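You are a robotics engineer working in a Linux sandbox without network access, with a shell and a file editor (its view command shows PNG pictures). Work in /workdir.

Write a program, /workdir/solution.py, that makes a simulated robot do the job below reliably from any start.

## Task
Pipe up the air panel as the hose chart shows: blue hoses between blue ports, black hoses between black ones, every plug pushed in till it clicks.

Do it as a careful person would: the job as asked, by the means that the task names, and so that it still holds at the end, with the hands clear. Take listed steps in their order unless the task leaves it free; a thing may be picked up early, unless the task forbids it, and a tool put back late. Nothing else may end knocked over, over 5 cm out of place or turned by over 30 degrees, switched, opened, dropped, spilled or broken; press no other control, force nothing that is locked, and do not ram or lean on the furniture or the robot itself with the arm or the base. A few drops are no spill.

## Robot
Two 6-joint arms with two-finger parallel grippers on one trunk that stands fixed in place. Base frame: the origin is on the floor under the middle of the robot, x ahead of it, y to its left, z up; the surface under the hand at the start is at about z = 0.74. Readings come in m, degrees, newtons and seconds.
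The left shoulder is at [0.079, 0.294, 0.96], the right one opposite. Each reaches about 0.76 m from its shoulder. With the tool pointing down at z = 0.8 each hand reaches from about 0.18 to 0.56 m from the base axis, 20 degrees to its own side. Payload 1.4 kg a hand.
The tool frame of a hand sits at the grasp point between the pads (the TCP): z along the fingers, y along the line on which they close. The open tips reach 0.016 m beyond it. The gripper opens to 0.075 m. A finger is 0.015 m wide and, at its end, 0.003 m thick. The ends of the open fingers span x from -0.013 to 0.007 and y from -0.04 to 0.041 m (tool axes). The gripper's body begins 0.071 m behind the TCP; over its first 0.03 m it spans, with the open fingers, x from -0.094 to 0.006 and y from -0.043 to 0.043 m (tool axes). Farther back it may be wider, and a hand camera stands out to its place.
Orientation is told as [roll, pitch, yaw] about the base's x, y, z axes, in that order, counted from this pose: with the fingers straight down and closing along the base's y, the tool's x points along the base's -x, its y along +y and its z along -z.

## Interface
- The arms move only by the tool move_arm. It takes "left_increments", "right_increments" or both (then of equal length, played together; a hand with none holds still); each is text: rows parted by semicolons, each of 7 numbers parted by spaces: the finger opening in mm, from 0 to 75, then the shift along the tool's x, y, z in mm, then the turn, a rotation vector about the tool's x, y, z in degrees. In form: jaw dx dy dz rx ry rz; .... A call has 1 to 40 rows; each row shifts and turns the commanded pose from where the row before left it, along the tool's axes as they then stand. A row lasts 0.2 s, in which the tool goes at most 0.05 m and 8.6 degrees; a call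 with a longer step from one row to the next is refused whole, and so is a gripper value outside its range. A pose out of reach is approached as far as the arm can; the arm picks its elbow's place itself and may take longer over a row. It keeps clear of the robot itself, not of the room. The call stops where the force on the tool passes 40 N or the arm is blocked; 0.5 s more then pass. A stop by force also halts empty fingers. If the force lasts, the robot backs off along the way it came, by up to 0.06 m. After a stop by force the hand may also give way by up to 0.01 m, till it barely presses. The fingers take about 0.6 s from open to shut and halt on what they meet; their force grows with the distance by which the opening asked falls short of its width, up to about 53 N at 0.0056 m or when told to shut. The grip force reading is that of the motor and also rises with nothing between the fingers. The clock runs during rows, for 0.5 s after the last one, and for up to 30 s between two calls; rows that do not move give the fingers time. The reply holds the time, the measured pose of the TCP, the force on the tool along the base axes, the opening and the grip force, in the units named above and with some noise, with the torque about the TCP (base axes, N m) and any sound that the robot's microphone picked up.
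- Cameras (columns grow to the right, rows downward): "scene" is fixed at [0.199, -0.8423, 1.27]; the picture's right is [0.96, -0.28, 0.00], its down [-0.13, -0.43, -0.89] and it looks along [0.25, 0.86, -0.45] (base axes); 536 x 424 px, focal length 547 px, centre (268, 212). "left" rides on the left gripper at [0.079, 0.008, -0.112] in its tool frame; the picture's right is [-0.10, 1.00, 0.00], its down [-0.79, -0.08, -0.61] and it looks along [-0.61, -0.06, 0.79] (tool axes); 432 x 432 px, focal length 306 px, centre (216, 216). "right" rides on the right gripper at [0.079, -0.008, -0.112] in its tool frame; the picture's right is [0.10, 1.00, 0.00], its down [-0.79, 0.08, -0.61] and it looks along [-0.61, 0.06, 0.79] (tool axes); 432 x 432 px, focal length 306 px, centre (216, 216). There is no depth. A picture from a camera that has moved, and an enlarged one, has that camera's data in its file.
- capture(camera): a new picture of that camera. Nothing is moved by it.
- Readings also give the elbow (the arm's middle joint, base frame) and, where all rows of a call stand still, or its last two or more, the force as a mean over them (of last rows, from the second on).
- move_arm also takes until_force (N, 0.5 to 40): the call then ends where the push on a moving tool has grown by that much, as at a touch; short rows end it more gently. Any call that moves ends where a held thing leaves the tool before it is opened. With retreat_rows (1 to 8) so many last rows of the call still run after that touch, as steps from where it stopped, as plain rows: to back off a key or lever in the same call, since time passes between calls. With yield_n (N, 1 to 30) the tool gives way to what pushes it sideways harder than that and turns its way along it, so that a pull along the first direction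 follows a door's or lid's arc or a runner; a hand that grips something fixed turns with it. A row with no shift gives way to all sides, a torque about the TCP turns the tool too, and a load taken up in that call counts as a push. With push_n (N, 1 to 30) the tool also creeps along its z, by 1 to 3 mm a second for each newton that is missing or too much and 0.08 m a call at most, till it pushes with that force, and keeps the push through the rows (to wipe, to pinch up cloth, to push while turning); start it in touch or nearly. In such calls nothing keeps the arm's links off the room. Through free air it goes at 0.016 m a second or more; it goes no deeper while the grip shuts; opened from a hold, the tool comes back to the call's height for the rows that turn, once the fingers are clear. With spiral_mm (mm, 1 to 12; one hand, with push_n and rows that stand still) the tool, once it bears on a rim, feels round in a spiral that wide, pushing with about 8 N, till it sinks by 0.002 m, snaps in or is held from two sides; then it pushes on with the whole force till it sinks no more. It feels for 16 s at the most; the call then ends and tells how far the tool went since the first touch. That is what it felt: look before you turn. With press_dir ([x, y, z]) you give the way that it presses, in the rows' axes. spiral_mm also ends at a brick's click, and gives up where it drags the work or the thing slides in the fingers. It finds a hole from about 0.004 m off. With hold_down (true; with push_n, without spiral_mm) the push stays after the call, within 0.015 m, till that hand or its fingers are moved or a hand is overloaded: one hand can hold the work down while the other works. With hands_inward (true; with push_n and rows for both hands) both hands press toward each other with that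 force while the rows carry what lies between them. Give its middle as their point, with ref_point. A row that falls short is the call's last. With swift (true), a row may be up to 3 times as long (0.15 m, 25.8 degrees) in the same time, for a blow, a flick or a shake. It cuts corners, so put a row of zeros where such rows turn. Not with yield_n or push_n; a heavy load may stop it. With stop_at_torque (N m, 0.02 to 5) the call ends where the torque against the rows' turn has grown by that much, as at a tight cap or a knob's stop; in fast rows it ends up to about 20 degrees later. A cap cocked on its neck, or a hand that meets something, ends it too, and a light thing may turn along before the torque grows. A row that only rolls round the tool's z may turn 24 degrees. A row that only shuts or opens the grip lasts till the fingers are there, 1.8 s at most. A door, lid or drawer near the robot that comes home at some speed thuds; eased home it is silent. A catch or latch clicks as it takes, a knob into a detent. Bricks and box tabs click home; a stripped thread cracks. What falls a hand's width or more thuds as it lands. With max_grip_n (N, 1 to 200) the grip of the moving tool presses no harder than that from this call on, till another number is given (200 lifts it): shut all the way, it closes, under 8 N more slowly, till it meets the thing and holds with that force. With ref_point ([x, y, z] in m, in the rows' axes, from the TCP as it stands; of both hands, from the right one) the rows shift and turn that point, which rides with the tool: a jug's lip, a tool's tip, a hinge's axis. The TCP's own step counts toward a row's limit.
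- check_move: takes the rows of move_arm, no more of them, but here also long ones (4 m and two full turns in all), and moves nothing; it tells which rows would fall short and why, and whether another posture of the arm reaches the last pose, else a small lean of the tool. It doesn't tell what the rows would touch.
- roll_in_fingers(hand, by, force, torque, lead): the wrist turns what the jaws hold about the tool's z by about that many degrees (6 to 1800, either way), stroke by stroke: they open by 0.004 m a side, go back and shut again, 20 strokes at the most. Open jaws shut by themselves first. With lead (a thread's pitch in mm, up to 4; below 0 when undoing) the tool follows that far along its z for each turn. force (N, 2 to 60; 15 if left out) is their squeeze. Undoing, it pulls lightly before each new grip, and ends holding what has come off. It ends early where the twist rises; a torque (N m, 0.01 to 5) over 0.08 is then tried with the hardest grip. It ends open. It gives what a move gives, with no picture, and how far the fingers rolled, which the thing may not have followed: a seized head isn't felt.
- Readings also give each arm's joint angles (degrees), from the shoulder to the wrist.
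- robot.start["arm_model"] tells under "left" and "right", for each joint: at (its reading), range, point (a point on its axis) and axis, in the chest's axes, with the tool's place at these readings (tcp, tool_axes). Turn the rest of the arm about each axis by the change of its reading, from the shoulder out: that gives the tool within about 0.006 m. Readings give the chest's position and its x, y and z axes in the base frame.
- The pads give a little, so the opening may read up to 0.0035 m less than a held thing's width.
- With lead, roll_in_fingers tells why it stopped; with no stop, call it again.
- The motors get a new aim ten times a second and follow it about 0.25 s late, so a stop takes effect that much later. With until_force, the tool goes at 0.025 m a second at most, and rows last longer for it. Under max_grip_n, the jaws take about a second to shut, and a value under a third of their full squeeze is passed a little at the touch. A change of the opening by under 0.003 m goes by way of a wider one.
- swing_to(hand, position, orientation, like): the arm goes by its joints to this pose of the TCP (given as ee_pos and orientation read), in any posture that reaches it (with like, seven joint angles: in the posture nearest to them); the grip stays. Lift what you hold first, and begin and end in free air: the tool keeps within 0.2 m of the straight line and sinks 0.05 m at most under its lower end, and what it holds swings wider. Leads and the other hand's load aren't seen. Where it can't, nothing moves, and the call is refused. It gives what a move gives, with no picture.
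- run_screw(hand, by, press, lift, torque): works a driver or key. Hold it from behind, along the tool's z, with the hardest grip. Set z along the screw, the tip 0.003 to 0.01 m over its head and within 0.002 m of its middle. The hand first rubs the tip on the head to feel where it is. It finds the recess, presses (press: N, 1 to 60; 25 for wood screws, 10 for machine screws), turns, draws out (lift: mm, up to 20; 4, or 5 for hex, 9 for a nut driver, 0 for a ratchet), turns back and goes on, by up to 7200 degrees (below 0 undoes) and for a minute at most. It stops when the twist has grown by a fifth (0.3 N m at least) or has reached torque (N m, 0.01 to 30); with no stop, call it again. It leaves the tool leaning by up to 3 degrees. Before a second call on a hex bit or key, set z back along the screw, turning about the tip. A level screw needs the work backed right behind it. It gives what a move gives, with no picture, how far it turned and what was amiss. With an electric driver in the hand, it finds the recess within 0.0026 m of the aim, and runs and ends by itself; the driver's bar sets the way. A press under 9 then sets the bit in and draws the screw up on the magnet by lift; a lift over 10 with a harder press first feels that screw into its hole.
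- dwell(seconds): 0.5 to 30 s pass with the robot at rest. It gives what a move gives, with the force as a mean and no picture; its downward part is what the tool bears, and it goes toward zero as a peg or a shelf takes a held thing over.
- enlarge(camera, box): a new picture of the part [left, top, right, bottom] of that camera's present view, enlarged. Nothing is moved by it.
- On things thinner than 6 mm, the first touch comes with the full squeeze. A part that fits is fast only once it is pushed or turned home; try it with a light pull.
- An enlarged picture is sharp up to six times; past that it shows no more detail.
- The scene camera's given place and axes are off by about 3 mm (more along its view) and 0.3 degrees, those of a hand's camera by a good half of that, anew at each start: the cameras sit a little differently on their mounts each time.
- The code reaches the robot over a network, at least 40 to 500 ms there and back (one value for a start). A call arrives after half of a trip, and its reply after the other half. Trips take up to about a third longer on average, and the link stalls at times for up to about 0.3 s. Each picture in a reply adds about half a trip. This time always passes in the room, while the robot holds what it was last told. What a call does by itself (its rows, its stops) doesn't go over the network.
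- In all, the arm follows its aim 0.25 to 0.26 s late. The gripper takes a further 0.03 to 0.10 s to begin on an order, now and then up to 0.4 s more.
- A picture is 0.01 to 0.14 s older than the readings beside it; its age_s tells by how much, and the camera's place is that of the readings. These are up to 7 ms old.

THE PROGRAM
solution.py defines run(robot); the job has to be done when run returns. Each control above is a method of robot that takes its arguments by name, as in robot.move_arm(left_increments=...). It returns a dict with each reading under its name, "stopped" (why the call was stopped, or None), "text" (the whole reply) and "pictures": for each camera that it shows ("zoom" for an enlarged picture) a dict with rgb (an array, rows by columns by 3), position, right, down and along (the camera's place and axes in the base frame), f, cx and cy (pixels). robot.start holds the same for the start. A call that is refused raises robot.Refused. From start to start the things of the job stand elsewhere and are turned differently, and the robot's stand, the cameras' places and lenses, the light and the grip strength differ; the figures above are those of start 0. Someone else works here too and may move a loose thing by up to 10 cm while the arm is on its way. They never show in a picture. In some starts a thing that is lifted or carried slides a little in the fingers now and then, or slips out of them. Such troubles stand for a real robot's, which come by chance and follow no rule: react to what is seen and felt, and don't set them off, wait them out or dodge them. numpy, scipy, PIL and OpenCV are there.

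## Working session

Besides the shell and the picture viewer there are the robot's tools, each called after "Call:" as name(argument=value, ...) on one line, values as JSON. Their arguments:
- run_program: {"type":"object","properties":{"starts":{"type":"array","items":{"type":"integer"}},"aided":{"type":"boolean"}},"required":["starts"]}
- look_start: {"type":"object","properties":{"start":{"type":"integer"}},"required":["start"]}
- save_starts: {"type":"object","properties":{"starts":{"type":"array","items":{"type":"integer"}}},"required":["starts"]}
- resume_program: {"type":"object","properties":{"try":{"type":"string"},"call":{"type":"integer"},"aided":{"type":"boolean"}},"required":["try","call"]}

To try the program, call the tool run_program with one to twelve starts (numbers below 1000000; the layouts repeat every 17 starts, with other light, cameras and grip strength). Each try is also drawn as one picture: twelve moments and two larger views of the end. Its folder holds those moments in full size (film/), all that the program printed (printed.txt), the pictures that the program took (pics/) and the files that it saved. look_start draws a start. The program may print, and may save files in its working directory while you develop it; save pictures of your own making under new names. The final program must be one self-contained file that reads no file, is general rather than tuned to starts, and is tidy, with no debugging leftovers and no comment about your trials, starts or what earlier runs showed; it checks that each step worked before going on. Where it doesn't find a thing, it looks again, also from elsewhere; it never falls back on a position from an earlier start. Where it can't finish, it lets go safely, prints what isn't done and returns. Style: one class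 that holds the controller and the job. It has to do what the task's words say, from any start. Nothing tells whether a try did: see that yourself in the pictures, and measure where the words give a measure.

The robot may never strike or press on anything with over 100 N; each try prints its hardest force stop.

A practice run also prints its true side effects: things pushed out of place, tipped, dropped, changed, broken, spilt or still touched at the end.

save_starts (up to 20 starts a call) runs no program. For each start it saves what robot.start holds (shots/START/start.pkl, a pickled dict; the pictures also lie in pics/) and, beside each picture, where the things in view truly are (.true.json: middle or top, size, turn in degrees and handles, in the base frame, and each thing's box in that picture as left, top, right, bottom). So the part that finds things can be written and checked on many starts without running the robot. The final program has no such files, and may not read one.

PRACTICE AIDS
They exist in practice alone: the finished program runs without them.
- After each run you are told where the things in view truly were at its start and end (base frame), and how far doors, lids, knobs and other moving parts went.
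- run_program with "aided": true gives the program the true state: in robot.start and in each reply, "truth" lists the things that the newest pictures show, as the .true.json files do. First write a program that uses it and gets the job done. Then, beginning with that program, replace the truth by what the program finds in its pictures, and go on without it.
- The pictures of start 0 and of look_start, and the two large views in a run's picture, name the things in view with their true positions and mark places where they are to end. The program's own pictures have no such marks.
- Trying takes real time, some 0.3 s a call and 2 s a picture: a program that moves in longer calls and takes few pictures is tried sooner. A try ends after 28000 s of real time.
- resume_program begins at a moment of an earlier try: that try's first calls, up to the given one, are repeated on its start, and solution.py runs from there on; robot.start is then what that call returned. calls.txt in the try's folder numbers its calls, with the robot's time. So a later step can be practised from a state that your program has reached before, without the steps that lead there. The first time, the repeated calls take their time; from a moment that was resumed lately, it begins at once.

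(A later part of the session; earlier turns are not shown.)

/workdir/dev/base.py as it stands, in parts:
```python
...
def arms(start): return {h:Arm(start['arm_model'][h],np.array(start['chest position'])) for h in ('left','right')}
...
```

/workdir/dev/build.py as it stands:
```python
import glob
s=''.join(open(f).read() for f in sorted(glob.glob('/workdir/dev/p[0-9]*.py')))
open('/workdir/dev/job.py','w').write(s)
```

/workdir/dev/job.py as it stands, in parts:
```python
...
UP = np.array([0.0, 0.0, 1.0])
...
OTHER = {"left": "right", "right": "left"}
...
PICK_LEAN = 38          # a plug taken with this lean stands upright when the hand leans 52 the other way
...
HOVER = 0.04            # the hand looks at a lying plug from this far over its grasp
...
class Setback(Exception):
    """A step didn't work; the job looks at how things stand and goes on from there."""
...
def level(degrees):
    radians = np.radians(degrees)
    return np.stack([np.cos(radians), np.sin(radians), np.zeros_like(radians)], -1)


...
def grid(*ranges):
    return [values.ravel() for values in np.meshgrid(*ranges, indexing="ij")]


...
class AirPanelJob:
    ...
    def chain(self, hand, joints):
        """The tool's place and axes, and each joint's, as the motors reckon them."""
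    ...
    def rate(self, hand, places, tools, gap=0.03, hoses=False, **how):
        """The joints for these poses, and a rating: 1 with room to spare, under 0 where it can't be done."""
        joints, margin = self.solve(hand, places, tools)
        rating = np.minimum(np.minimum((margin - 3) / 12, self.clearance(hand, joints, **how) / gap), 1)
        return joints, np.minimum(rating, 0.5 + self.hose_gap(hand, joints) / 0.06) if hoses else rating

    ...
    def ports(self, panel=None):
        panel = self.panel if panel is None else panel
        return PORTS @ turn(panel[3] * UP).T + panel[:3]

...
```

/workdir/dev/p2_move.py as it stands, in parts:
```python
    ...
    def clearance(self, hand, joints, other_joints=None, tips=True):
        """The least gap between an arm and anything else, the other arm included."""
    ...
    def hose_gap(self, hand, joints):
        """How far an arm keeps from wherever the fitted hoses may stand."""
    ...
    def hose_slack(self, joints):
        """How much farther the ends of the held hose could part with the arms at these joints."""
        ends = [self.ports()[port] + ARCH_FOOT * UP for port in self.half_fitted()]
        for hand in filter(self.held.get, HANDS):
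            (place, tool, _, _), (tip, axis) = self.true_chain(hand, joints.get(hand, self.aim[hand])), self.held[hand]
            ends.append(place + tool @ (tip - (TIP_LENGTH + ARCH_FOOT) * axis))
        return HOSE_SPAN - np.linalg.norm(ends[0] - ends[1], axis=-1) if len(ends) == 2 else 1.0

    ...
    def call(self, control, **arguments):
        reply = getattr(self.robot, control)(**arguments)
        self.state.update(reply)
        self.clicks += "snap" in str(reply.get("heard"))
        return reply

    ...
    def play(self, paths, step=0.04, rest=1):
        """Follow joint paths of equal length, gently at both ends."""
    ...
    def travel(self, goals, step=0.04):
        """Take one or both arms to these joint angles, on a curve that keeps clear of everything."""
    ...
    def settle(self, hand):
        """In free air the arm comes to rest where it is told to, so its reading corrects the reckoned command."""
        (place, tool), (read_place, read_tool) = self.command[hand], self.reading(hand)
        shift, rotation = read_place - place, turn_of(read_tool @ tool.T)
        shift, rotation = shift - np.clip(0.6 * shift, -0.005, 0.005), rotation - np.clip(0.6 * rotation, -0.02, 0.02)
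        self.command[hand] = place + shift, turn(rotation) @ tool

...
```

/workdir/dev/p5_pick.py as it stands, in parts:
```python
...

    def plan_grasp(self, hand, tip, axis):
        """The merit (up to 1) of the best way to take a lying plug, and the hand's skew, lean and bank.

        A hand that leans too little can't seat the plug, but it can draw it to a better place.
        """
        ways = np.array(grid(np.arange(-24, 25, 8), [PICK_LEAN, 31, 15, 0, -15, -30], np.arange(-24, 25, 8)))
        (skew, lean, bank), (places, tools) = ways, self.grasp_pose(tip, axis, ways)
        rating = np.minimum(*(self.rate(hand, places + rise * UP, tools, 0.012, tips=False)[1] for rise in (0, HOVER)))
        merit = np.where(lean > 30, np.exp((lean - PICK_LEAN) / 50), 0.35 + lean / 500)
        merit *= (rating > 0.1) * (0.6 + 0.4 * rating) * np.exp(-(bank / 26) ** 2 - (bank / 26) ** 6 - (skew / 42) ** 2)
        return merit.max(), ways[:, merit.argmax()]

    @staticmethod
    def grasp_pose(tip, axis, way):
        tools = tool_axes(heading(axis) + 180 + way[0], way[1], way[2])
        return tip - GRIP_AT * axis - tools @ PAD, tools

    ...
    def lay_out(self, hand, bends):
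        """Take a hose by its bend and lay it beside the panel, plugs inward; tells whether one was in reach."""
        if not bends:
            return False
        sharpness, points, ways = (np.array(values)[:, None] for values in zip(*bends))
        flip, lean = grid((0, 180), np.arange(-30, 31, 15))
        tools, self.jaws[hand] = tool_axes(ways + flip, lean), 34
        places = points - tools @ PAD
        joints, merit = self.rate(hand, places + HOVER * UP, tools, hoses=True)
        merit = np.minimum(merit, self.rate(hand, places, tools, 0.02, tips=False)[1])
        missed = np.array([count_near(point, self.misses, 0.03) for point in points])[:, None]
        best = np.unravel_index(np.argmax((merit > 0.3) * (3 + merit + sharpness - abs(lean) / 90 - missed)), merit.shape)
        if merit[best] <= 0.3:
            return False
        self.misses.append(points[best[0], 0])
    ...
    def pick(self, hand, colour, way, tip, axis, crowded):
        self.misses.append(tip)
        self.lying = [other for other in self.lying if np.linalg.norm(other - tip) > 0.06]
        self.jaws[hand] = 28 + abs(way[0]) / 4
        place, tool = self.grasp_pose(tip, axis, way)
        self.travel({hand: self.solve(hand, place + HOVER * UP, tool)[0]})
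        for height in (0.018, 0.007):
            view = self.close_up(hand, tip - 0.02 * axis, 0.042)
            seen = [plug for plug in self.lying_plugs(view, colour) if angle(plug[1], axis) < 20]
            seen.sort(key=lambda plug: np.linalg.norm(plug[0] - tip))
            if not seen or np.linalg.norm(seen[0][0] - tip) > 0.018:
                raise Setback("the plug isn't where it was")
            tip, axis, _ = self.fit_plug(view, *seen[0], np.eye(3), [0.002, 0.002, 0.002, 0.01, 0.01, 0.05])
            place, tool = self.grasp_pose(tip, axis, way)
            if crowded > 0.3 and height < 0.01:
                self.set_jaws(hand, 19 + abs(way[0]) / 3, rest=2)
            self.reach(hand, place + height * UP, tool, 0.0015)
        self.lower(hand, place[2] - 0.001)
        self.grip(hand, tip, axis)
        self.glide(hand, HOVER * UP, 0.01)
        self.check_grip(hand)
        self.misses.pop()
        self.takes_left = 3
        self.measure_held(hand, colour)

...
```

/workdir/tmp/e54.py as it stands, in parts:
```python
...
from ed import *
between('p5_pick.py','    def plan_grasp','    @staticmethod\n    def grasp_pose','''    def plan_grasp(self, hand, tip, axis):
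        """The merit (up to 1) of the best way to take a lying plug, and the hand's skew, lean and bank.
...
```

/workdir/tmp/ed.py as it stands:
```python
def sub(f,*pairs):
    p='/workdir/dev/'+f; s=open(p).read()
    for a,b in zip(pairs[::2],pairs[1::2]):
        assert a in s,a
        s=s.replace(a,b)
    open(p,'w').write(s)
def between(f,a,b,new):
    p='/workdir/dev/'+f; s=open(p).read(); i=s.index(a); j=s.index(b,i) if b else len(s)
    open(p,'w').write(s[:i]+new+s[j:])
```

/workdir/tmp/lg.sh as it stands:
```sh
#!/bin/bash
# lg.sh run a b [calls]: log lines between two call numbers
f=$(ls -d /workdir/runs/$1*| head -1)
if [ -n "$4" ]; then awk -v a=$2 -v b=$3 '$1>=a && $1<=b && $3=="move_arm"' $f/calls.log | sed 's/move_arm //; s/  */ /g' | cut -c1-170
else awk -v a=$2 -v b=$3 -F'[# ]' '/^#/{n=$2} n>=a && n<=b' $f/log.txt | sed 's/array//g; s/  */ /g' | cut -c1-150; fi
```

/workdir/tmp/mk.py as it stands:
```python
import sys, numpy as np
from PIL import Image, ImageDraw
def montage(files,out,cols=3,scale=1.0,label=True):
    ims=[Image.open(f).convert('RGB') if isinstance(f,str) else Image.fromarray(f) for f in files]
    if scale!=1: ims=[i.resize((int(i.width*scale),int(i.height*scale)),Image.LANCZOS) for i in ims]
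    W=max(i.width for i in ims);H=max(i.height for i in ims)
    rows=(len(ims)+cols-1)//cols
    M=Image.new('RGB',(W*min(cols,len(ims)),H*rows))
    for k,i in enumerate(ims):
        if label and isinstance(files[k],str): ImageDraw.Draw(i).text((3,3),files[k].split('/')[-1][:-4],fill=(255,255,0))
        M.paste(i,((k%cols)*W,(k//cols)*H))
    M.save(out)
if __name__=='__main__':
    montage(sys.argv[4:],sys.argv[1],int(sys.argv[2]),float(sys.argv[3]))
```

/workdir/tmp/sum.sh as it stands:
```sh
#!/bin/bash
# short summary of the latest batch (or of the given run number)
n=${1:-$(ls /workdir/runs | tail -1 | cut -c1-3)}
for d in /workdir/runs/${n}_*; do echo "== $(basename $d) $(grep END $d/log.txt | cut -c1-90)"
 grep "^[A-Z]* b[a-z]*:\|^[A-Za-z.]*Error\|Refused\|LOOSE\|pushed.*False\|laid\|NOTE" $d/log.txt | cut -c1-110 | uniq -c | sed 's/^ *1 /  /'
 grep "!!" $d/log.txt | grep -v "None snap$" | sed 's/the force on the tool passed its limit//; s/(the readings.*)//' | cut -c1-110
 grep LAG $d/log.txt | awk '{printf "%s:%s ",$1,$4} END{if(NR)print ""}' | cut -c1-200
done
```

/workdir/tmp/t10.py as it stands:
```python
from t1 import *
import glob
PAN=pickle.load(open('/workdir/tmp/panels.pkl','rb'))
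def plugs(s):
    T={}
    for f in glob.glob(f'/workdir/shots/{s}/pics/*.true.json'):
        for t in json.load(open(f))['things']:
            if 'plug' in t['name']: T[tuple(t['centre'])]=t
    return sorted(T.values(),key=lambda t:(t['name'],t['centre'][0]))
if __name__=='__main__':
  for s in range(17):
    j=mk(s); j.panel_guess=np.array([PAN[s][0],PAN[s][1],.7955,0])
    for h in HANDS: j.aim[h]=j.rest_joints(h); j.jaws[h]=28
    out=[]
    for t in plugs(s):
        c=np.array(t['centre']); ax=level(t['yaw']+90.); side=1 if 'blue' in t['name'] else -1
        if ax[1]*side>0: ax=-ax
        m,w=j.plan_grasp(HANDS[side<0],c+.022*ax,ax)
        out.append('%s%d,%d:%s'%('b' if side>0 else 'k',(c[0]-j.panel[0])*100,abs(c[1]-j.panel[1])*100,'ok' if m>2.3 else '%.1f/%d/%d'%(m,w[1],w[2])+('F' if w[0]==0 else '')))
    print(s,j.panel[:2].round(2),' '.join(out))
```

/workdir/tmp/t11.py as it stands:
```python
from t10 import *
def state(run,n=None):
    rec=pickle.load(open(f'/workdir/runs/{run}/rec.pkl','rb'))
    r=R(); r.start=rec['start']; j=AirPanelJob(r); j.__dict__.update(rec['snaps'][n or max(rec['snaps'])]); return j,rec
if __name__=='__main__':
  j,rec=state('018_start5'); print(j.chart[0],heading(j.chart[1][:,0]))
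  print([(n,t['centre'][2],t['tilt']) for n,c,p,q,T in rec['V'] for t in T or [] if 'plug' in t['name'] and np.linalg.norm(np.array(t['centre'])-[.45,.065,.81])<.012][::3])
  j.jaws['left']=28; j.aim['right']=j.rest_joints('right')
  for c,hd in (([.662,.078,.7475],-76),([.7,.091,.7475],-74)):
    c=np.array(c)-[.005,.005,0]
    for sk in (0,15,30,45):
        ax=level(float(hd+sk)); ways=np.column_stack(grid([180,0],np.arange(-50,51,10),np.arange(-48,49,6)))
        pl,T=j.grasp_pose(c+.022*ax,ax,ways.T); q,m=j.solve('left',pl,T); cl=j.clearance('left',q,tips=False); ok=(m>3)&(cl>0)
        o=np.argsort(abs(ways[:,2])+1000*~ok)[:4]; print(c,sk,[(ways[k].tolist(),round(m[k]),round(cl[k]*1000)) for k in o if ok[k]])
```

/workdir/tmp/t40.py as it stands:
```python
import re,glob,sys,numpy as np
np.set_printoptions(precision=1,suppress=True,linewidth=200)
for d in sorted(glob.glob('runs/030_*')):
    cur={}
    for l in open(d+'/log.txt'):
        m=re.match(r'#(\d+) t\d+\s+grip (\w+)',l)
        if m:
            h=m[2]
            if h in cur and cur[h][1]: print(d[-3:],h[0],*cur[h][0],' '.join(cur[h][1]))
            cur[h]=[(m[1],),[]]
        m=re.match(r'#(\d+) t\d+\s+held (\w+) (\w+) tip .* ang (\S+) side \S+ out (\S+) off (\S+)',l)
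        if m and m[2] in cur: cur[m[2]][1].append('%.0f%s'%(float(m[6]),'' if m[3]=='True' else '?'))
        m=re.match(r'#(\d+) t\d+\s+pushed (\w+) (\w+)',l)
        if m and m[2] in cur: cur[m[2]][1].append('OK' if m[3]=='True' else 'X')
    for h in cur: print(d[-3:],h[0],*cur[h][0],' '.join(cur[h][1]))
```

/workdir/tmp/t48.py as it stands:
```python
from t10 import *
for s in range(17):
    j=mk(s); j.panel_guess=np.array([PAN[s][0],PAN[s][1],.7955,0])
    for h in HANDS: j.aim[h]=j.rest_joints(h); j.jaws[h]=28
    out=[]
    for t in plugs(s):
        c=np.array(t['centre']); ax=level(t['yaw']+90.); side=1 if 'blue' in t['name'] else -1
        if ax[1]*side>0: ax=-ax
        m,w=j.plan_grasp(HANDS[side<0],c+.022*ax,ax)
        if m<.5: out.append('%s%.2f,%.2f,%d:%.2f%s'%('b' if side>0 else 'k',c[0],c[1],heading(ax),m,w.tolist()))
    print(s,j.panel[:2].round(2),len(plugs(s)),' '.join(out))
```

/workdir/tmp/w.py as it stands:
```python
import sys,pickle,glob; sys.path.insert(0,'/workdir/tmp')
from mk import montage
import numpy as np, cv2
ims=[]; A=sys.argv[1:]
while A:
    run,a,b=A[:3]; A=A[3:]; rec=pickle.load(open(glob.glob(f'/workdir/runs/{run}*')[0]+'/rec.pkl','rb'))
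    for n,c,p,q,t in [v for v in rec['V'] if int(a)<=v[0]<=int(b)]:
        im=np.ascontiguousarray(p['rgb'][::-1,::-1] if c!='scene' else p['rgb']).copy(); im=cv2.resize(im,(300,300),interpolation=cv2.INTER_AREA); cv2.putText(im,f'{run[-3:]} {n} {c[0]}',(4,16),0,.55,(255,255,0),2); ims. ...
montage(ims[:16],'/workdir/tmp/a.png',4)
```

```bash
cd /workdir; cat > tmp/e55.py <<'E'
import sys; sys.path.insert(0,'/workdir/tmp')
from ed import *
between('p5_pick.py','    def plan_grasp','    @staticmethod\n    def grasp_pose','''    def plan_grasp(self, hand, tip, axis):
        """The merit (up to 1) of the best way to take a lying plug, and the hand's skew, lean and bank.

        A hand that is turned round or leans too little can't seat the plug, but can draw it nearer.
        """
        ways = np.array(grid(np.r_[-24:25:8, 156:205:8], [PICK_LEAN, 31, 15, 0], np.arange(-24, 25, 8)))
        (skew, lean, bank), (places, tools) = ways, self.grasp_pose(tip, axis, ways)
        rating = np.minimum(*(self.rate(hand, places + rise * UP, tools, 0.012, tips=False)[1] for rise in (0, HOVER)))
        merit = np.where((lean > 30) & (skew < 90), np.exp((lean - PICK_LEAN) / 50), 0.4) * (0.6 + 0.4 * rating)
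        merit *= (rating > 0.1) * np.exp(-(bank / 26) ** 2 - (bank / 26) ** 6 - 2 * level(skew)[:, 1] ** 2)
        return merit.max(), ways[:, merit.argmax()]

''')
sub('p5_pick.py','''        self.jaws[hand] = 28 + abs(way[0]) / 4
''','''        askew = abs(np.sin(np.radians(way[0])))
        self.jaws[hand] = 28 + 15 * askew
''')
sub('p5_pick.py','19 + abs(way[0]) / 3','19 + 20 * askew')
sub('p5_pick.py','np.arange(-30, 31, 15))\n        tools, self.jaws','np.arange(-40, 41, 10))\n        tools, self.jaws')
E
python3 tmp/e55.py; python3 dev/build.py; (cd tmp; python3 t48.py | grep ":"); grep -n "lost from" runs/030*/log.txt | cut -c1-60; tmp/lg.sh 030_start171 314 326;  tmp/lg.sh 030_start171 314 326 c; python3 tmp/w.py 030_start171 316 326 030_start172 348 362
```

```text
0 [0.45 0.03] 10 b0.59,0.28,-127:0.34[196, 15, 0] b0.62,0.26,-126:0.31[196, 15, 8]
3 [ 0.46 -0.09] 9 k0.60,-0.37,119:0.34[164, 15, 0] k0.64,-0.35,121:0.31[164, 15, -8]
5 [ 0.45 -0.02] 10 b0.66,0.08,-76:-0.00[-24, 38, -24] b0.70,0.09,-74:-0.00[-24, 38, -24]
10 [0.41 0.04] 10 b0.65,0.20,-109:0.06[180, 15, 24]
15 [0.44 0.04] 10 b0.45,0.28,-29:0.43[-24, 38, 8]
runs/030_start171/log.txt:128:STOPPER black: the hanging plu
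runs/030_start172/log.txt:99:EJECT blue: the hanging plug wa
#314 t678 grip right c [ 0.555 -0.281 0.744] ax [-0.24 0.97 0. ] w 0.0115
#316 t680 held right True tip [16.7 0.4 36. ] ang 38.0 side 0.0 out 28.0 off 8.6 c [ 0.555 -0.28 0.771] ax [ 0.04 1. -0.01]
#316 t680 STEP (5, 7) held ['right'] seated [0, 1, 2, 3, 8, 9, 10, 11]
#316 t680 meeting [ 0.363 -0.306 0.902] holder [ 0.357 -0.358 1.254] yaw 0 bend 87
#322 t707 hanging c [ 0.364 -0.313 0.897] ax [ 0.02 0.01 -1. ] moved [ 1.5 -6.9 -0.3]
#325 t723 hanging None moved None
STOPPER black: the hanging plug was lost from sight
314 677.5 | r [ 0.564 -0.292 0.761] lag [ 7.7 2.7 13.3] F [5.6, -3.0, 11.4] w 11.5 
315 679.9 | r [ 0.554 -0.293 0.789] lag [-0.2 2. -2.4] F [1.6, -1.8, -4.1] w 11.5 
317 684.8 | r [ 0.401 -0.321 0.998] lag [-2.7 0.9 -2.2] F [5.9, -2.1, 2.3] w 11.5 
318 691.7 | r [ 0.395 -0.409 0.998] lag [-1. -0.2 -1.2] F [-0.5, 0.1, -1.2] w 11.5 
319 696.0 | r [ 0.356 -0.36 1.25 ] lag [-0.9 -1.3 -4.1] F [0.6, -1.0, 3.0] w 11.5 
320 704.3 | l [ 0.322 -0.224 0.916] lag [4.1 3.9 7.9] F [1.4, -0.8, 3.4] w 74.3 
323 716.8 | l [ 0.489 -0.167 1.198] lag [2.1 6.3 9.2] F [0.4, 1.0, 2.3] w 74.3 
324 722.7 | l [ 0.33 -0.267 0.916] lag [ 4.9 -0.8 9.2] F [-0.4, 1.9, 2.6] w 74.3 
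326 724.8 | l [ 0.327 -0.266 0.911] lag [2.2 0.5 4.2] F [0.4, 1.0, 2.8] w 74.3 
```

View /workdir/tmp/a.png

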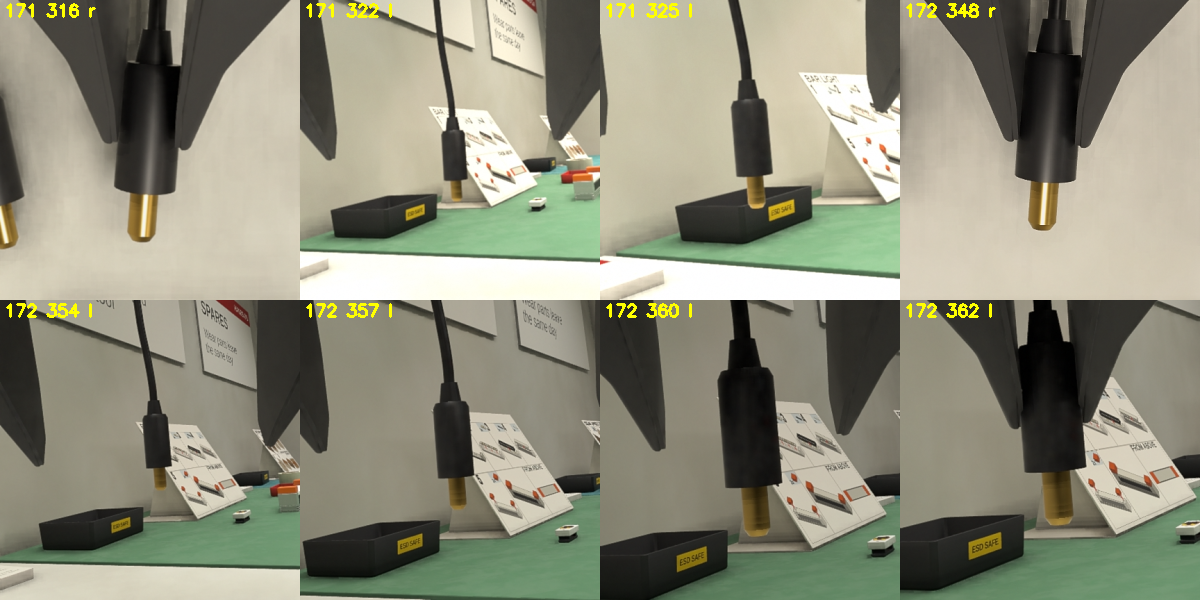

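```bash
cd /workdir; cat > tmp/e56.py <<'E'
import sys; sys.path.insert(0,'/workdir/tmp')
from ed import *
between('p2_move.py','    def travel','    def settle','''    def travel(self, goals, step=0.04):
        """Take one or both arms to these joint angles, on a curve that keeps clear of everything."""
        share, random = np.linspace(0, 1, 25)[:, None], np.random.RandomState(self.setbacks)
        size = min(1, max(np.linalg.norm(goal - self.aim[hand]) for hand, goal in goals.items()))

        def shortfall(gaps, enough, slope=0.2 * size):
            wanted = np.minimum(gaps[:, :1] + slope * share.T, gaps[:, -1:] + slope * (1 - share.T))
            return np.maximum(np.minimum(wanted, enough) - gaps, 0).max(1)

        for hand, goal in goals.items():
            low, high = self.arms[hand]["range"].T
            if np.any((goal < low) | (goal > high)):
                raise Setback("a pose is out of reach")
        best = {hand: np.zeros(6) for hand in goals}
        for spread in (0, 0.4, 0.3, 0.2, 0.12, 0.08):
            sizes = size * spread * np.linspace(0, 1, 40 if spread else 1)[:, None, None]
            bows = {hand: best[hand] + sizes * random.normal(size=(len(sizes), 1, 6)) * [1, 1, 1, 1, 0.6, 0]
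                    for hand in goals}
            paths = {hand: self.aim[hand] + share * (goal - self.aim[hand]) + 4 * share * (1 - share) * bows[hand]
                     for hand, goal in goals.items()}
            gaps = np.min([self.clearance(hand, paths[hand], paths.get(OTHER[hand])) for hand in goals], 0)
            slack = self.hose_slack(paths) + 0 * gaps
            lack = shortfall(gaps, 0.06) + 2 * shortfall(slack, 0.13)
            for hand, path in paths.items():
                (low, high), points = self.arms[hand]["range"].T, self.chain(hand, path)[2]
                lack += np.maximum(np.maximum(low + 0.03 - path, path - high + 0.03), 0).max((1, 2))
                lack += 0.7 * shortfall(self.hose_gap(hand, path), 0.04)
                # With its wrist straight over its foot, the arm can't follow a path.
                lack += shortfall(np.linalg.norm((points[..., 4, :] - points[..., 0, :])[..., :2], axis=-1), 0.13)
            k = np.argmin(lack + 0.02 * sum(np.linalg.norm(bow[:, 0], axis=1) for bow in bows.values()))
            best = {hand: bows[hand][k, 0] for hand in goals}
            if lack[k] < 0.003:
                break
        if max(shortfall(gaps, 0.01, 0)[k], shortfall(slack, 0.05, 0)[k]) > 0.005:
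            raise Setback("there is no clear way for the arm")
        self.play({hand: path[k] for hand, path in paths.items()}, step)
        for hand in goals:
            self.settle(hand)

''')
E
python3 tmp/e56.py; python3 dev/build.py; sed -i 's/return r$/return r/; s/s.say(.  held.,hand,r,/s.say("  held",hand,r,len(s.tip_distances[hand]),/' dev/wrap.py; grep -n '"  held"' dev/wrap.py | cut -c1-80; sed -i 's/held (\\w+) (\\w+) tip/held (\\w+) (\\w+) \\d* ?tip/' tmp/t40.py; cat solution.py
```

```text
39:        s.say("  held",hand,r,len(s.tip_distances[hand]),'tip',mm(t),'ang %.1
import sys; sys.path.insert(0,'/workdir/dev')
import wrap
def run(robot): wrap.go(robot)
```

Call:
run_program(starts=[173,171,193,182,186,175], aided=true)

```text
start 173: the program ran to its end; ended at 1108 s after 574 calls; force stops 0; side effects: none; picture: runs/032_start173/film.png
truly, at the start (base frame, m): blue air hose middle [0.455, 0.21, 0.743]; blue hose plug middle [0.357, 0.156, 0.746], turned 131.0 degrees; blue hose plug middle [0.414, 0.098, 0.746], turned 149.0 degrees; black air hose middle [0.395, -0.479, 0.743]; black hose plug middle [0.388, -0.369, 0.746], turned -5.0 degrees; black hose plug middle [0.428, -0.373, 0.746], turned -3.0 degrees; blue air hose middle [0.507, 0.231, 0.746]; blue hose plug middle [0.486, 0.123, 0.746], turned 167.0 degrees; blue hose plug middle [0.511, 0.127, 0.747], turned -154.0 degrees; black air hose middle [0.477, -0.431, 0.743]; black hose plug middle [0.469, -0.321, 0.746], turned -4.0 degrees; black hose plug middle [0.509, -0.325, 0.746], turned -2.0 degrees; blue air hose middle [0.685, 0.146, 0.743]; blue hose plug middle [0.662, 0.038, 0.746], turned 174.0 degrees; blue hose plug middle [0.702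, 0.037, 0.746], turned 176.0 degrees; black air hose middle [0.668, -0.453, 0.743]
truly, at the end (base frame, m): blue air hose middle [0.517, -0.079, 0.902]; blue hose plug middle [0.45, -0.035, 0.807], turned 129.0 degrees; blue hose plug middle [0.53, -0.12, 0.807], turned 153.0 degrees; black air hose middle [0.497, -0.207, 0.828]; black hose plug middle [0.45, -0.137, 0.807], turned -13.0 degrees; black hose plug middle [0.575, -0.225, 0.807], turned 48.0 degrees; blue air hose middle [0.456, -0.194, 0.825]; blue hose plug middle [0.53, -0.225, 0.807], turned -154.0 degrees; blue hose plug middle [0.45, -0.103, 0.807], turned -178.0 degrees; black air hose middle [0.494, -0.087, 0.854]; black hose plug middle [0.45, -0.069, 0.807], turned -29.0 degrees; black hose plug middle [0.575, -0.12, 0.807], turned 57.0 degrees; blue air hose middle [0.454, -0.078, 0.859]; blue hose plug middle [0.45, -0.171, 0.807], turned 163.0 degrees; blue hose plug middle [0.53, -0.015, 0.808], turned 134.0 degrees; black air hose middle [0.519, -0.097, 0.896]

start 171: the program ran to its end; ended at 940 s after 463 calls; force stops 0; side effects: none; picture: runs/032_start171/film.png
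truly, at the start (base frame, m): blue air hose middle [0.308, 0.235, 0.743]; blue hose plug middle [0.274, 0.129, 0.746], turned 168.0 degrees; blue hose plug middle [0.313, 0.124, 0.746], turned 170.0 degrees; black air hose middle [0.32, -0.349, 0.743]; black hose plug middle [0.263, -0.253, 0.746], turned 22.0 degrees; black hose plug middle [0.301, -0.239, 0.746], turned 24.0 degrees; blue air hose middle [0.42, 0.265, 0.743]; blue hose plug middle [0.424, 0.154, 0.746], turned -173.0 degrees; blue hose plug middle [0.463, 0.163, 0.746], turned -170.0 degrees; black air hose middle [0.408, -0.375, 0.743]; black hose plug middle [0.411, -0.264, 0.746], turned -10.0 degrees; black hose plug middle [0.45, -0.273, 0.746], turned -8.0 degrees; blue air hose middle [0.563, 0.25, 0.743]; blue hose plug middle [0.515, 0.15, 0.746], turned 160.0 degrees; blue hose plug middle [0.554, 0.14, 0.746], turned 163.0 degrees; black air hose middle [0.603, -0.372, 0.743]
truly, at the end (base frame, m): blue air hose middle [0.461, -0.027, 0.906]; blue hose plug middle [0.4, 0.015, 0.807], turned 130.0 degrees; blue hose plug middle [0.48, -0.07, 0.807], turned 141.0 degrees; black air hose middle [0.446, -0.082, 0.82]; black hose plug middle [0.4, -0.019, 0.807], turned -27.0 degrees; black hose plug middle [0.525, -0.07, 0.807], turned 58.0 degrees; blue air hose middle [0.465, -0.103, 0.905]; blue hose plug middle [0.4, -0.053, 0.807], turned 165.0 degrees; blue hose plug middle [0.48, -0.175, 0.807], turned -179.0 degrees; black air hose middle [0.486, -0.101, 0.899]; black hose plug middle [0.525, -0.175, 0.807], turned 54.0 degrees; black hose plug middle [0.4, -0.087, 0.808], turned 34.0 degrees; blue air hose middle [0.463, -0.054, 0.903]; blue hose plug middle [0.48, 0.035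, 0.808], turned 137.0 degrees; blue hose plug middle [0.4, -0.121, 0.807], turned 154.0 degrees; black air hose middle [0.47, -0.06, 0.896]

start 193: the program ran to its end; ended at 955 s after 605 calls; force stops 0; side effects: none; picture: runs/032_start193/film.png
truly, at the start (base frame, m): blue air hose middle [0.362, 0.3, 0.745]; blue hose plug middle [0.287, 0.219, 0.746], turned -32.0 degrees; blue hose plug middle [0.319, 0.198, 0.746], turned -33.0 degrees; black air hose middle [0.321, -0.376, 0.744]; black hose plug middle [0.23, -0.303, 0.746], turned 41.0 degrees; black hose plug middle [0.3, -0.264, 0.747], turned 13.0 degrees; blue air hose middle [0.372, 0.299, 0.745]; blue hose plug middle [0.386, 0.188, 0.747], turned -155.0 degrees; blue hose plug middle [0.417, 0.2, 0.746], turned -165.0 degrees; black air hose middle [0.329, -0.338, 0.744]; black hose plug middle [0.345, -0.226, 0.746], turned 163.0 degrees; black hose plug middle [0.383, -0.243, 0.746], turned 161.0 degrees; blue air hose middle [0.505, 0.284, 0.743]; blue hose plug middle [0.475, 0.178, 0.746], turned 170.0 degrees; blue hose plug middle [0.514, 0.174, 0.746], turned 172.0 degrees; black air hose middle [0.559, -0.361, 0.743]
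truly, at the end (base frame, m): blue air hose middle [0.427, -0.064, 0.897]; blue hose plug middle [0.35, -0.003, 0.807], turned 176.0 degrees; blue hose plug middle [0.43, -0.125, 0.807], turned 166.0 degrees; black air hose middle [0.388, -0.027, 0.826]; black hose plug middle [0.35, 0.031, 0.807], turned -15.0 degrees; black hose plug middle [0.475, -0.02, 0.808], turned 46.0 degrees; blue air hose middle [0.38, 0.007, 0.854]; blue hose plug middle [0.43, 0.085, 0.808], turned -39.0 degrees; blue hose plug middle [0.351, -0.07, 0.81], turned -31.0 degrees; black air hose middle [0.449, -0.047, 0.889]; black hose plug middle [0.475, -0.125, 0.807], turned 54.0 degrees; black hose plug middle [0.351, -0.037, 0.807], turned 13.0 degrees; blue air hose middle [0.377, -0.008, 0.828]; blue hose plug middle [0.43, -0.02, 0.808], turned 147.0 degrees; blue hose plug middle [0.35, 0.066, 0.808], turned 130.0 degrees; black air hose middle [0.434, -0.005, 0.894]

start 182: the program ran to its end; ended at 1103 s after 626 calls; force stops 0; side effects: none; picture: runs/032_start182/film.png
truly, at the start (base frame, m): blue air hose middle [0.432, 0.272, 0.743]; blue hose plug middle [0.368, 0.182, 0.746], turned 153.0 degrees; blue hose plug middle [0.405, 0.165, 0.746], turned 155.0 degrees; black air hose middle [0.353, -0.301, 0.744]; black hose plug middle [0.315, -0.198, 0.746], turned 11.0 degrees; black hose plug middle [0.354, -0.191, 0.746], turned -171.0 degrees; blue air hose middle [0.521, 0.294, 0.745]; blue hose plug middle [0.453, 0.209, 0.746], turned -26.0 degrees; blue hose plug middle [0.499, 0.181, 0.747], turned -41.0 degrees; black air hose middle [0.396, -0.373, 0.743]; black hose plug middle [0.363, -0.267, 0.746], turned 8.0 degrees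; black hose plug middle [0.403, -0.262, 0.746], turned 11.0 degrees; blue air hose middle [0.528, 0.265, 0.743]; blue hose plug middle [0.551, 0.157, 0.746], turned 26.0 degrees; blue hose plug middle [0.588, 0.172, 0.746], turned 19.0 degrees; black air hose middle [0.598, -0.404, 0.743]
truly, at the end (base frame, m): blue air hose middle [0.461, -0.145, 0.824]; blue hose plug middle [0.53, -0.175, 0.807], turned -161.0 degrees; blue hose plug middle [0.45, -0.053, 0.807], turned 170.0 degrees; black air hose middle [0.519, -0.049, 0.896]; black hose plug middle [0.45, -0.155, 0.807], turned 30.0 degrees; black hose plug middle [0.575, 0.036, 0.807], turned 26.0 degrees; blue air hose middle [0.52, -0.026, 0.901]; blue hose plug middle [0.45, 0.016, 0.807], turned 141.0 degrees; blue hose plug middle [0.53, -0.07, 0.807], turned 146.0 degrees; black air hose middle [0.509, -0.025, 0.904]; black hose plug middle [0.45, -0.018, 0.807], turned -26.0 degrees; black hose plug middle [0.575, -0.07, 0.808], turned 51.0 degrees; blue air hose middle [0.452, -0.027, 0.859]; blue hose plug middle [0.45, -0.121, 0.807], turned 158.0 degrees; blue hose plug middle [0.53, 0.035, 0.807], turned 128.0 degrees; black air hose middle [0.536, -0.098, 0.898]

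start 186: the program ran to its end; ended at 897 s after 506 calls; force stops 0; side effects: none; picture: runs/032_start186/film.png
truly, at the start (base frame, m): blue air hose middle [0.223, 0.271, 0.743]; blue hose plug middle [0.252, 0.164, 0.746], turned -159.0 degrees; blue hose plug middle [0.288, 0.182, 0.746], turned -157.0 degrees; black air hose middle [0.29, -0.417, 0.743]; black hose plug middle [0.271, -0.308, 0.746], turned 1.0 degrees; black hose plug middle [0.311, -0.308, 0.746], turned 3.0 degrees; blue air hose middle [0.343, 0.266, 0.743]; blue hose plug middle [0.369, 0.158, 0.746], turned -161.0 degrees; blue hose plug middle [0.406, 0.174, 0.746], turned -158.0 degrees; black air hose middle [0.361, -0.419, 0.743]; black hose plug middle [0.347, -0.309, 0.746], turned 5.0 degrees; black hose plug middle [0.387, -0.311, 0.746], turned -3.0 degrees; blue air hose middle [0.482, 0.258, 0.743]; blue hose plug middle [0.482, 0.147, 0.746], turned -174.0 degrees; blue hose plug middle [0.522, 0.154, 0.746], turned -172.0 degrees; black air hose middle [0.432, -0.396, 0.743]
truly, at the end (base frame, m): blue air hose middle [0.361, -0.035, 0.855]; blue hose plug middle [0.35, -0.121, 0.807], turned 146.0 degrees; blue hose plug middle [0.43, 0.035, 0.808], turned 139.0 degrees; black air hose middle [0.391, -0.155, 0.824]; black hose plug middle [0.35, -0.087, 0.807], turned 23.0 degrees; black hose plug middle [0.475, -0.174, 0.808], turned 52.0 degrees; blue air hose middle [0.363, -0.138, 0.824]; blue hose plug middle [0.43, -0.175, 0.808], turned -179.0 degrees; blue hose plug middle [0.35, -0.053, 0.807], turned 165.0 degrees; black air hose middle [0.442, 0.019, 0.85]; black hose plug middle [0.475, -0.069, 0.808], turned 50.0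 degrees; black hose plug middle [0.35, -0.019, 0.807], turned 57.0 degrees; blue air hose middle [0.427, -0.023, 0.894]; blue hose plug middle [0.35, 0.015, 0.807], turned 128.0 degrees; blue hose plug middle [0.43, -0.07, 0.807], turned 140.0 degrees; black air hose middle [0.429, -0.054, 0.894]

start 175: the program ran to its end; ended at 942 s after 515 calls; force stops 0; side effects: none; picture: runs/032_start175/film.png
truly, at the start (base frame, m): blue air hose middle [0.312, 0.273, 0.743]; blue hose plug middle [0.32, 0.162, 0.746], turned -169.0 degrees; blue hose plug middle [0.359, 0.172, 0.746], turned -167.0 degrees; black air hose middle [0.326, -0.268, 0.743]; black hose plug middle [0.308, -0.158, 0.746], turned 0.0 degrees; black hose plug middle [0.348, -0.159, 0.746], turned 3.0 degrees; blue air hose middle [0.418, 0.308, 0.743]; blue hose plug middle [0.434, 0.198, 0.746], turned -165.0 degrees; blue hose plug middle [0.472, 0.211, 0.746], turned -163.0 degrees; black air hose middle [0.466, -0.344, 0.743]; black hose plug middle [0.475, -0.233, 0.746], turned -13.0 degrees; black hose plug middle [0.514, -0.243, 0.746], turned -11.0 degrees; blue air hose middle [0.646, 0.188, 0.743]; blue hose plug middle [0.662, 0.078, 0.746], turned -166.0 degrees; blue hose plug middle [0.7, 0.091, 0.746], turned -164.0 degrees; black air hose middle [0.601, -0.344, 0.743]
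truly, at the end (base frame, m): blue air hose middle [0.464, 0.009, 0.822]; blue hose plug middle [0.53, -0.02, 0.807], turned 170.0 degrees; blue hose plug middle [0.45, 0.065, 0.808], turned 132.0 degrees; black air hose middle [0.491, 0.01, 0.86]; black hose plug middle [0.575, 0.086, 0.808], turned -43.0 degrees; black hose plug middle [0.45, -0.105, 0.807], turned 46.0 degrees; blue air hose middle [0.522, -0.057, 0.904]; blue hose plug middle [0.451, -0.004, 0.81], turned -173.0 degrees; blue hose plug middle [0.53, -0.125, 0.807], turned 179.0 degrees; black air hose middle [0.491, 0.014, 0.825]; black hose plug middle [0.45, 0.032, 0.807], turned -14.0 degrees; black hose plug middle [0.575, -0.02, 0.807], turned 48.0 degrees; blue air hose middle [0.514, -0.009, 0.902]; blue hose plug middle [0.53, 0.085, 0.807], turned 134.0 degrees; blue hose plug middle [0.45, -0.071, 0.808], turned 142.0 degrees; black air hose middle [0.543, -0.041, 0.886]
```

```bash
cd /workdir; tmp/sum.sh 032 | head -50; cat > tmp/t51.py <<'E'
from t11 import *
import sys
run,k=sys.argv[1],int(sys.argv[2]); j,rec=state(run); P=j.ports()[k]
print([(n,t['centre'][2],t['tilt']) for n,c,p,q,T in rec['V'] for t in T or [] if 'plug' in t['name'] and np.linalg.norm(np.array(t['centre'])-P-.012*UP)<.012])
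E
cd tmp; python3 t51.py 032_start193 4; python3 t51.py 032_start175 2
```

```text
== 032_start171 #463 t940 END seated [0, 1, 2, 3, 4, 5, 6, 7, 8, 9, 10, 11]
== 032_start173 #574 t1108 END seated [0, 1, 2, 3, 4, 5, 6, 7, 8, 9, 10, 11]
  #105 t211  NOTE buried [0.406 0.076 0.746]
  #251 t475  NOTE buried [0.515 0.1   0.746]
  #253 t477  NOTE buried [0.483 0.1   0.746]
  #265 t502  NOTE lay_out 190
  #280 t544  NOTE done True [0.524 0.227 0.742]
  #368 t709  NOTE lay_out 110
  #368 t709  NOTE done False [0.524 0.227 0.742]
  #390 t751  laid [ 0.462 -0.341  0.811]
  #487 t937  NOTE lay_out 166
  #502 t976  NOTE done True [0.684 0.223 0.742]
== 032_start175 #515 t942 END seated [0, 1, 2, 3, 4, 5, 6, 7, 8, 9, 10, 11]
  #342 t606 LOOSE 2 [0.451, -0.004, 0.81] 4
  #363 t637 LOOSE 2 [0.451, -0.004, 0.81] 4
  #378 t685 LOOSE 2 [0.451, -0.004, 0.81] 4
  #419 t753 LOOSE 2 [0.451, -0.004, 0.81] 4
  #433 t781  NOTE lay_out 187
  #446 t816  NOTE done True [0.614 0.261 0.742]
  #446 t816 LOOSE 2 [0.451, -0.004, 0.81] 4
  #464 t840 LOOSE 2 [0.451, -0.004, 0.81] 4
  #477 t875 LOOSE 2 [0.451, -0.004, 0.81] 4
== 032_start182 #626 t1103 END seated [0, 1, 2, 3, 4, 5, 6, 7, 8, 9, 10, 11]
  #90 t161  pushed left False calls 8 gap [0.2 0.6 7.3] 
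  #280 t482  pushed right False calls 8 gap [-0.2  0.6  7.1] 
  #380 t656  NOTE buried [ 0.341 -0.16   0.748]
  #382 t658  NOTE buried [ 0.305 -0.178  0.748]
  #390 t676  NOTE lay_out 58
  #402 t707  NOTE done True [ 0.444 -0.308  0.743]
  STOPPER black: a pose is out of reach
  STOPPER black: the hanging plug keeps dodging the fingers
  #535 t944  pushed right False calls 8 gap [-0.1  1.1  8. ] 
== 032_start186 #506 t897 END seated [0, 1, 2, 3, 4, 5, 6, 7, 8, 9, 10, 11]
  #220 t407  pushed left False calls 8 gap [-0.  -0.7  7.7] 
== 032_start193 #605 t955 END seated [0, 1, 2, 3, 4, 5, 6, 7, 8, 9, 10, 11]
  #32 t56  NOTE buried [ 0.381 -0.218  0.747]
  #34 t58  NOTE buried [ 0.342 -0.203  0.747]
  #251 t387  pushed left False calls 8 gap [ 0.4 -0.1  7.5] 
  #291 t443  NOTE buried [0.407 0.183 0.747]
  #293 t445  NOTE buried [0.292 0.183 0.747]
  #295 t447  NOTE buried [0.377 0.171 0.747]
  STOPPER black: the hanging plug was lost from sight
  #503 t792  NOTE lay_out 93
  #516 t824  NOTE done True [0.212 0.234 0.743]
[(601, 0.809, 4)]
[(307, 0.807, 2), (312, 0.81, 5), (316, 0.81, 5), (320, 0.81, 5), (323, 0.81, 5), (326, 0.81, 5), (328, 0.81, 5), (332, 0.81, 4), (338, 0.81, 4), (344, 0.81, 4), (346, 0.81, 4), (348, 0.81, 4), (350, 0.81, 4), (352, 0.81, 4), (355, 0.81, 4), (363, 0.81, 4), (370, 0.81, 4), (373, 0.81, 4), (376, 0.81, 4), (378, 0.81, 4), (380, 0.81, 4), (381, 0.81, 4), (383, 0.81, 4), (387, 0.81, 4), (390, 0.81, 4), (395, 0.81, 4), (400, 0.81, 4), (404, 0.81, 4), (407, 0.81, 4), (409, 0.81, 4), (415, 0.81, 4), (421, 0.81, 4), (423, 0.81, 4), (425, 0.81, 4), (427, 0.81, 4), (429, 0.81, 4), (431, 0.81, 4), (433, 0.81, 4), (448, 0.81, 4), (450, 0.81, 4), (452, 0.81, 4), (456, 0.81, 4), (464, 0.81, 4), (470, 0.81, 4), (472, 0.81, 4), (475, 0.81, 4), (477, 0.81, 4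), (479, 0.81, 4), (480, 0.81, 4), (482, 0.81, 4), (485, 0.81, 4), (489, 0.81, 4), (495, 0.81, 4), (500, 0.81, 4), (503, 0.81, 4), (506, 0.81, 4), (511, 0.81, 4)]
```

```bash
cd /workdir; tmp/lg.sh 032_start175 296 312 | cut -c1-130; tmp/lg.sh 032_start175 300 311 c; tmp/lg.sh 032_start193 585 605| cut -c1-130; tmp/lg.sh 032_start193 593 605 c;  python3 tmp/w.py 032_start175 298 312 032_start193 585 605
```

```text
#297 t540 port (([ 0.4453, -0.0058, 0.7952]), ([0.8, 0.9, 0.4]))
#297 t540 held left False 2 tip [18.6 0.8 32.6] ang 38.6 side 0.0 out 27.4 off 4.5 c [ 0.445 -0.006 0.828] err [-4.4 -2.3 -2.9] ti
#300 t543 port (([ 0.444 , -0.0063, 0.7967]), ([-0.9, -0.6, 1.3]))
#300 t543 held left False 2 tip [18.6 0.8 32.6] ang 38.6 side 0.0 out 27.4 off 4.5 c [ 0.446 -0.006 0.824] err [-4.4 -2.6 -2.7] ti
#305 t552 !! move_arm None snap
#307 t554 pushed left True calls 7 gap [0.8 0.7 5.9] true miss (ahead,left) [-1.7 -0.9] tilt 1
#312 t567 held right True 3 tip [22.6 -0.3 24.5] ang 30.3 side -0.0 out 25.8 off -0.6 c [ 0.523 -0.132 0.868] err [-5.2 -8.3 -2.4]
301 544.9 | l [ 0.43 -0.006 0.828] lag [ 5.2 -1.3 5.2] F [0.5, 0.0, 4.1] w 11.5 
302 546.8 | l [ 0.43 -0.006 0.824] lag [15. -7.4 13.2] F [-0.3, 1.5, 5.6] w 11.5 
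303 548.5 | l [ 0.429 -0.006 0.819] lag [ 21.1 -10.9 20.8] F [-2.0, 1.0, 12.8] w 11.5 
304 550.2 | l [ 0.43 -0.005 0.814] lag [ 25.9 -13.3 26.8] F [-6.4, 2.2, 20.7] w 11.5 
305 551.9 | l [ 0.43 -0.004 0.81 ] lag [ 31.8 -14.3 33.4] F [-9.2, 3.3, 23.9] w 11.5 snap
306 554.0 | l [ 0.433 -0.006 0.815] lag [ 7.9 -2.4 9.5] F [-8.2, 6.3, 11.8] w 11.5 
308 555.8 | l [ 0.431 -0.006 0.811] lag [ 5.7 -3.2 5.4] F [-0.4, -1.7, 3.0] w 27.6 
309 558.7 | l [0.35 0.002 0.867] lag [ 4.4 -3.6 0.6] F [4.2, -5.2, -2.6] w 27.5 
310 562.3 | l [0.35 0.004 1.003] lag [ 3.6 -2.4 -3.4] F [0.9, -0.3, -3.3] w 27.5 
311 566.7 | l [0.304 0.362 1.039] lag [ 4.1 1.9 -1. ] F [-1.2, -1.0, -1.6] w 27.5 
#585 t929 port (([ 0.3404, -0.066 , 0.7953]), ([-0.1, 1.6, 0.1]))
#585 t929 held right True 6 tip [23.7 0.5 23.5] ang 31.5 side 0.0 out 26.2 off -2.6 c [ 0.339 -0.068 0.823] err [-12. 4. 1.5] tilt
#588 t932 port (([ 0.3395, -0.0662, 0.7976]), ([-0.5, -0. , 2.3]))
#588 t932 held right True 7 tip [24.1 0.4 23.8] ang 31.2 side 0.0 out 26.7 off -2.3 c [ 0.34 -0.066 0.829] err [-11.4 4.1 0.6] til
#592 t935 port (([ 0.341 , -0.0676, 0.7951]), ([ 0.8, -1.7, -2.3]))
#592 t935 held right True 8 tip [23.9 0.6 23.8] ang 30.6 side -0.0 out 26.6 off -2.0 c [ 0.341 -0.065 0.827] err [-10.3 2.8 0.4] t
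#595 t937 port (([ 0.3414, -0.0676, 0.7953]), ([0.8, 0.2, 0. ]))
#595 t937 held right True 9 tip [23.8 0.7 23.4] ang 31.4 side 0.0 out 26.3 off -2.7 c [ 0.341 -0.068 0.825] err [-10.3 2.4 0.6] ti
#599 t943 !! move_arm None snap
#601 t945 pushed right True calls 6 gap [0.3 0.4 7.2] true miss (ahead,left) [-0.4 -0.3] tilt 1
All twelve plugs have clicked in.
#605 t955 END seated [0, 1, 2, 3, 4, 5, 6, 7, 8, 9, 10, 11]
593 935.9 | r [ 0.332 -0.072 0.834] lag [-4. -2.4 -3.7] F [0.4, 0.9, 2.2] w 11.7 
594 936.9 | r [ 0.334 -0.071 0.835] lag [-2.3 -5.5 -3.8] F [-1.8, -1.5, 3.4] w 11.7 
596 938.8 | r [ 0.332 -0.072 0.823] lag [-2.8 -5.3 -2.6] F [-5.1, -1.9, 9.2] w 11.7 
597 940.5 | r [ 0.331 -0.071 0.822] lag [4.2 1.6 9.1] F [-6.9, -3.2, 9.2] w 11.7 
598 941.9 | r [ 0.332 -0.071 0.82 ] lag [ 9.6 6.5 16.5] F [-9.5, -3.3, 10.6] w 11.7 
599 943.2 | r [ 0.332 -0.071 0.817] lag [13.9 10.4 22.6] F [-9.7, -5.1, 15.8] w 11.8 snap
600 945.0 | r [ 0.334 -0.07 0.819] lag [-1.2 -4.9 -0.3] F [-9.5, -6.1, 6.3] w 11.8 
602 946.4 | r [ 0.335 -0.069 0.818] lag [-1. -3.5 -1.4] F [-2.7, -1.4, 2.2] w 27.6 
603 947.6 | r [ 0.323 -0.074 0.833] lag [ 1.6 -1.9 0.3] F [3.9, 2.5, -4.5] w 27.6 
604 951.5 | r [ 0.338 -0.066 1.003] lag [ 0.3 -1. -2.3] F [0.1, 0.6, -4.0] w 27.6 
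605 955.4 | r [ 0.298 -0.362 1.04 ] lag [-1.5 -1.9 0.3] F [-3.2, 2.5, -4.8] w 27.6 
```

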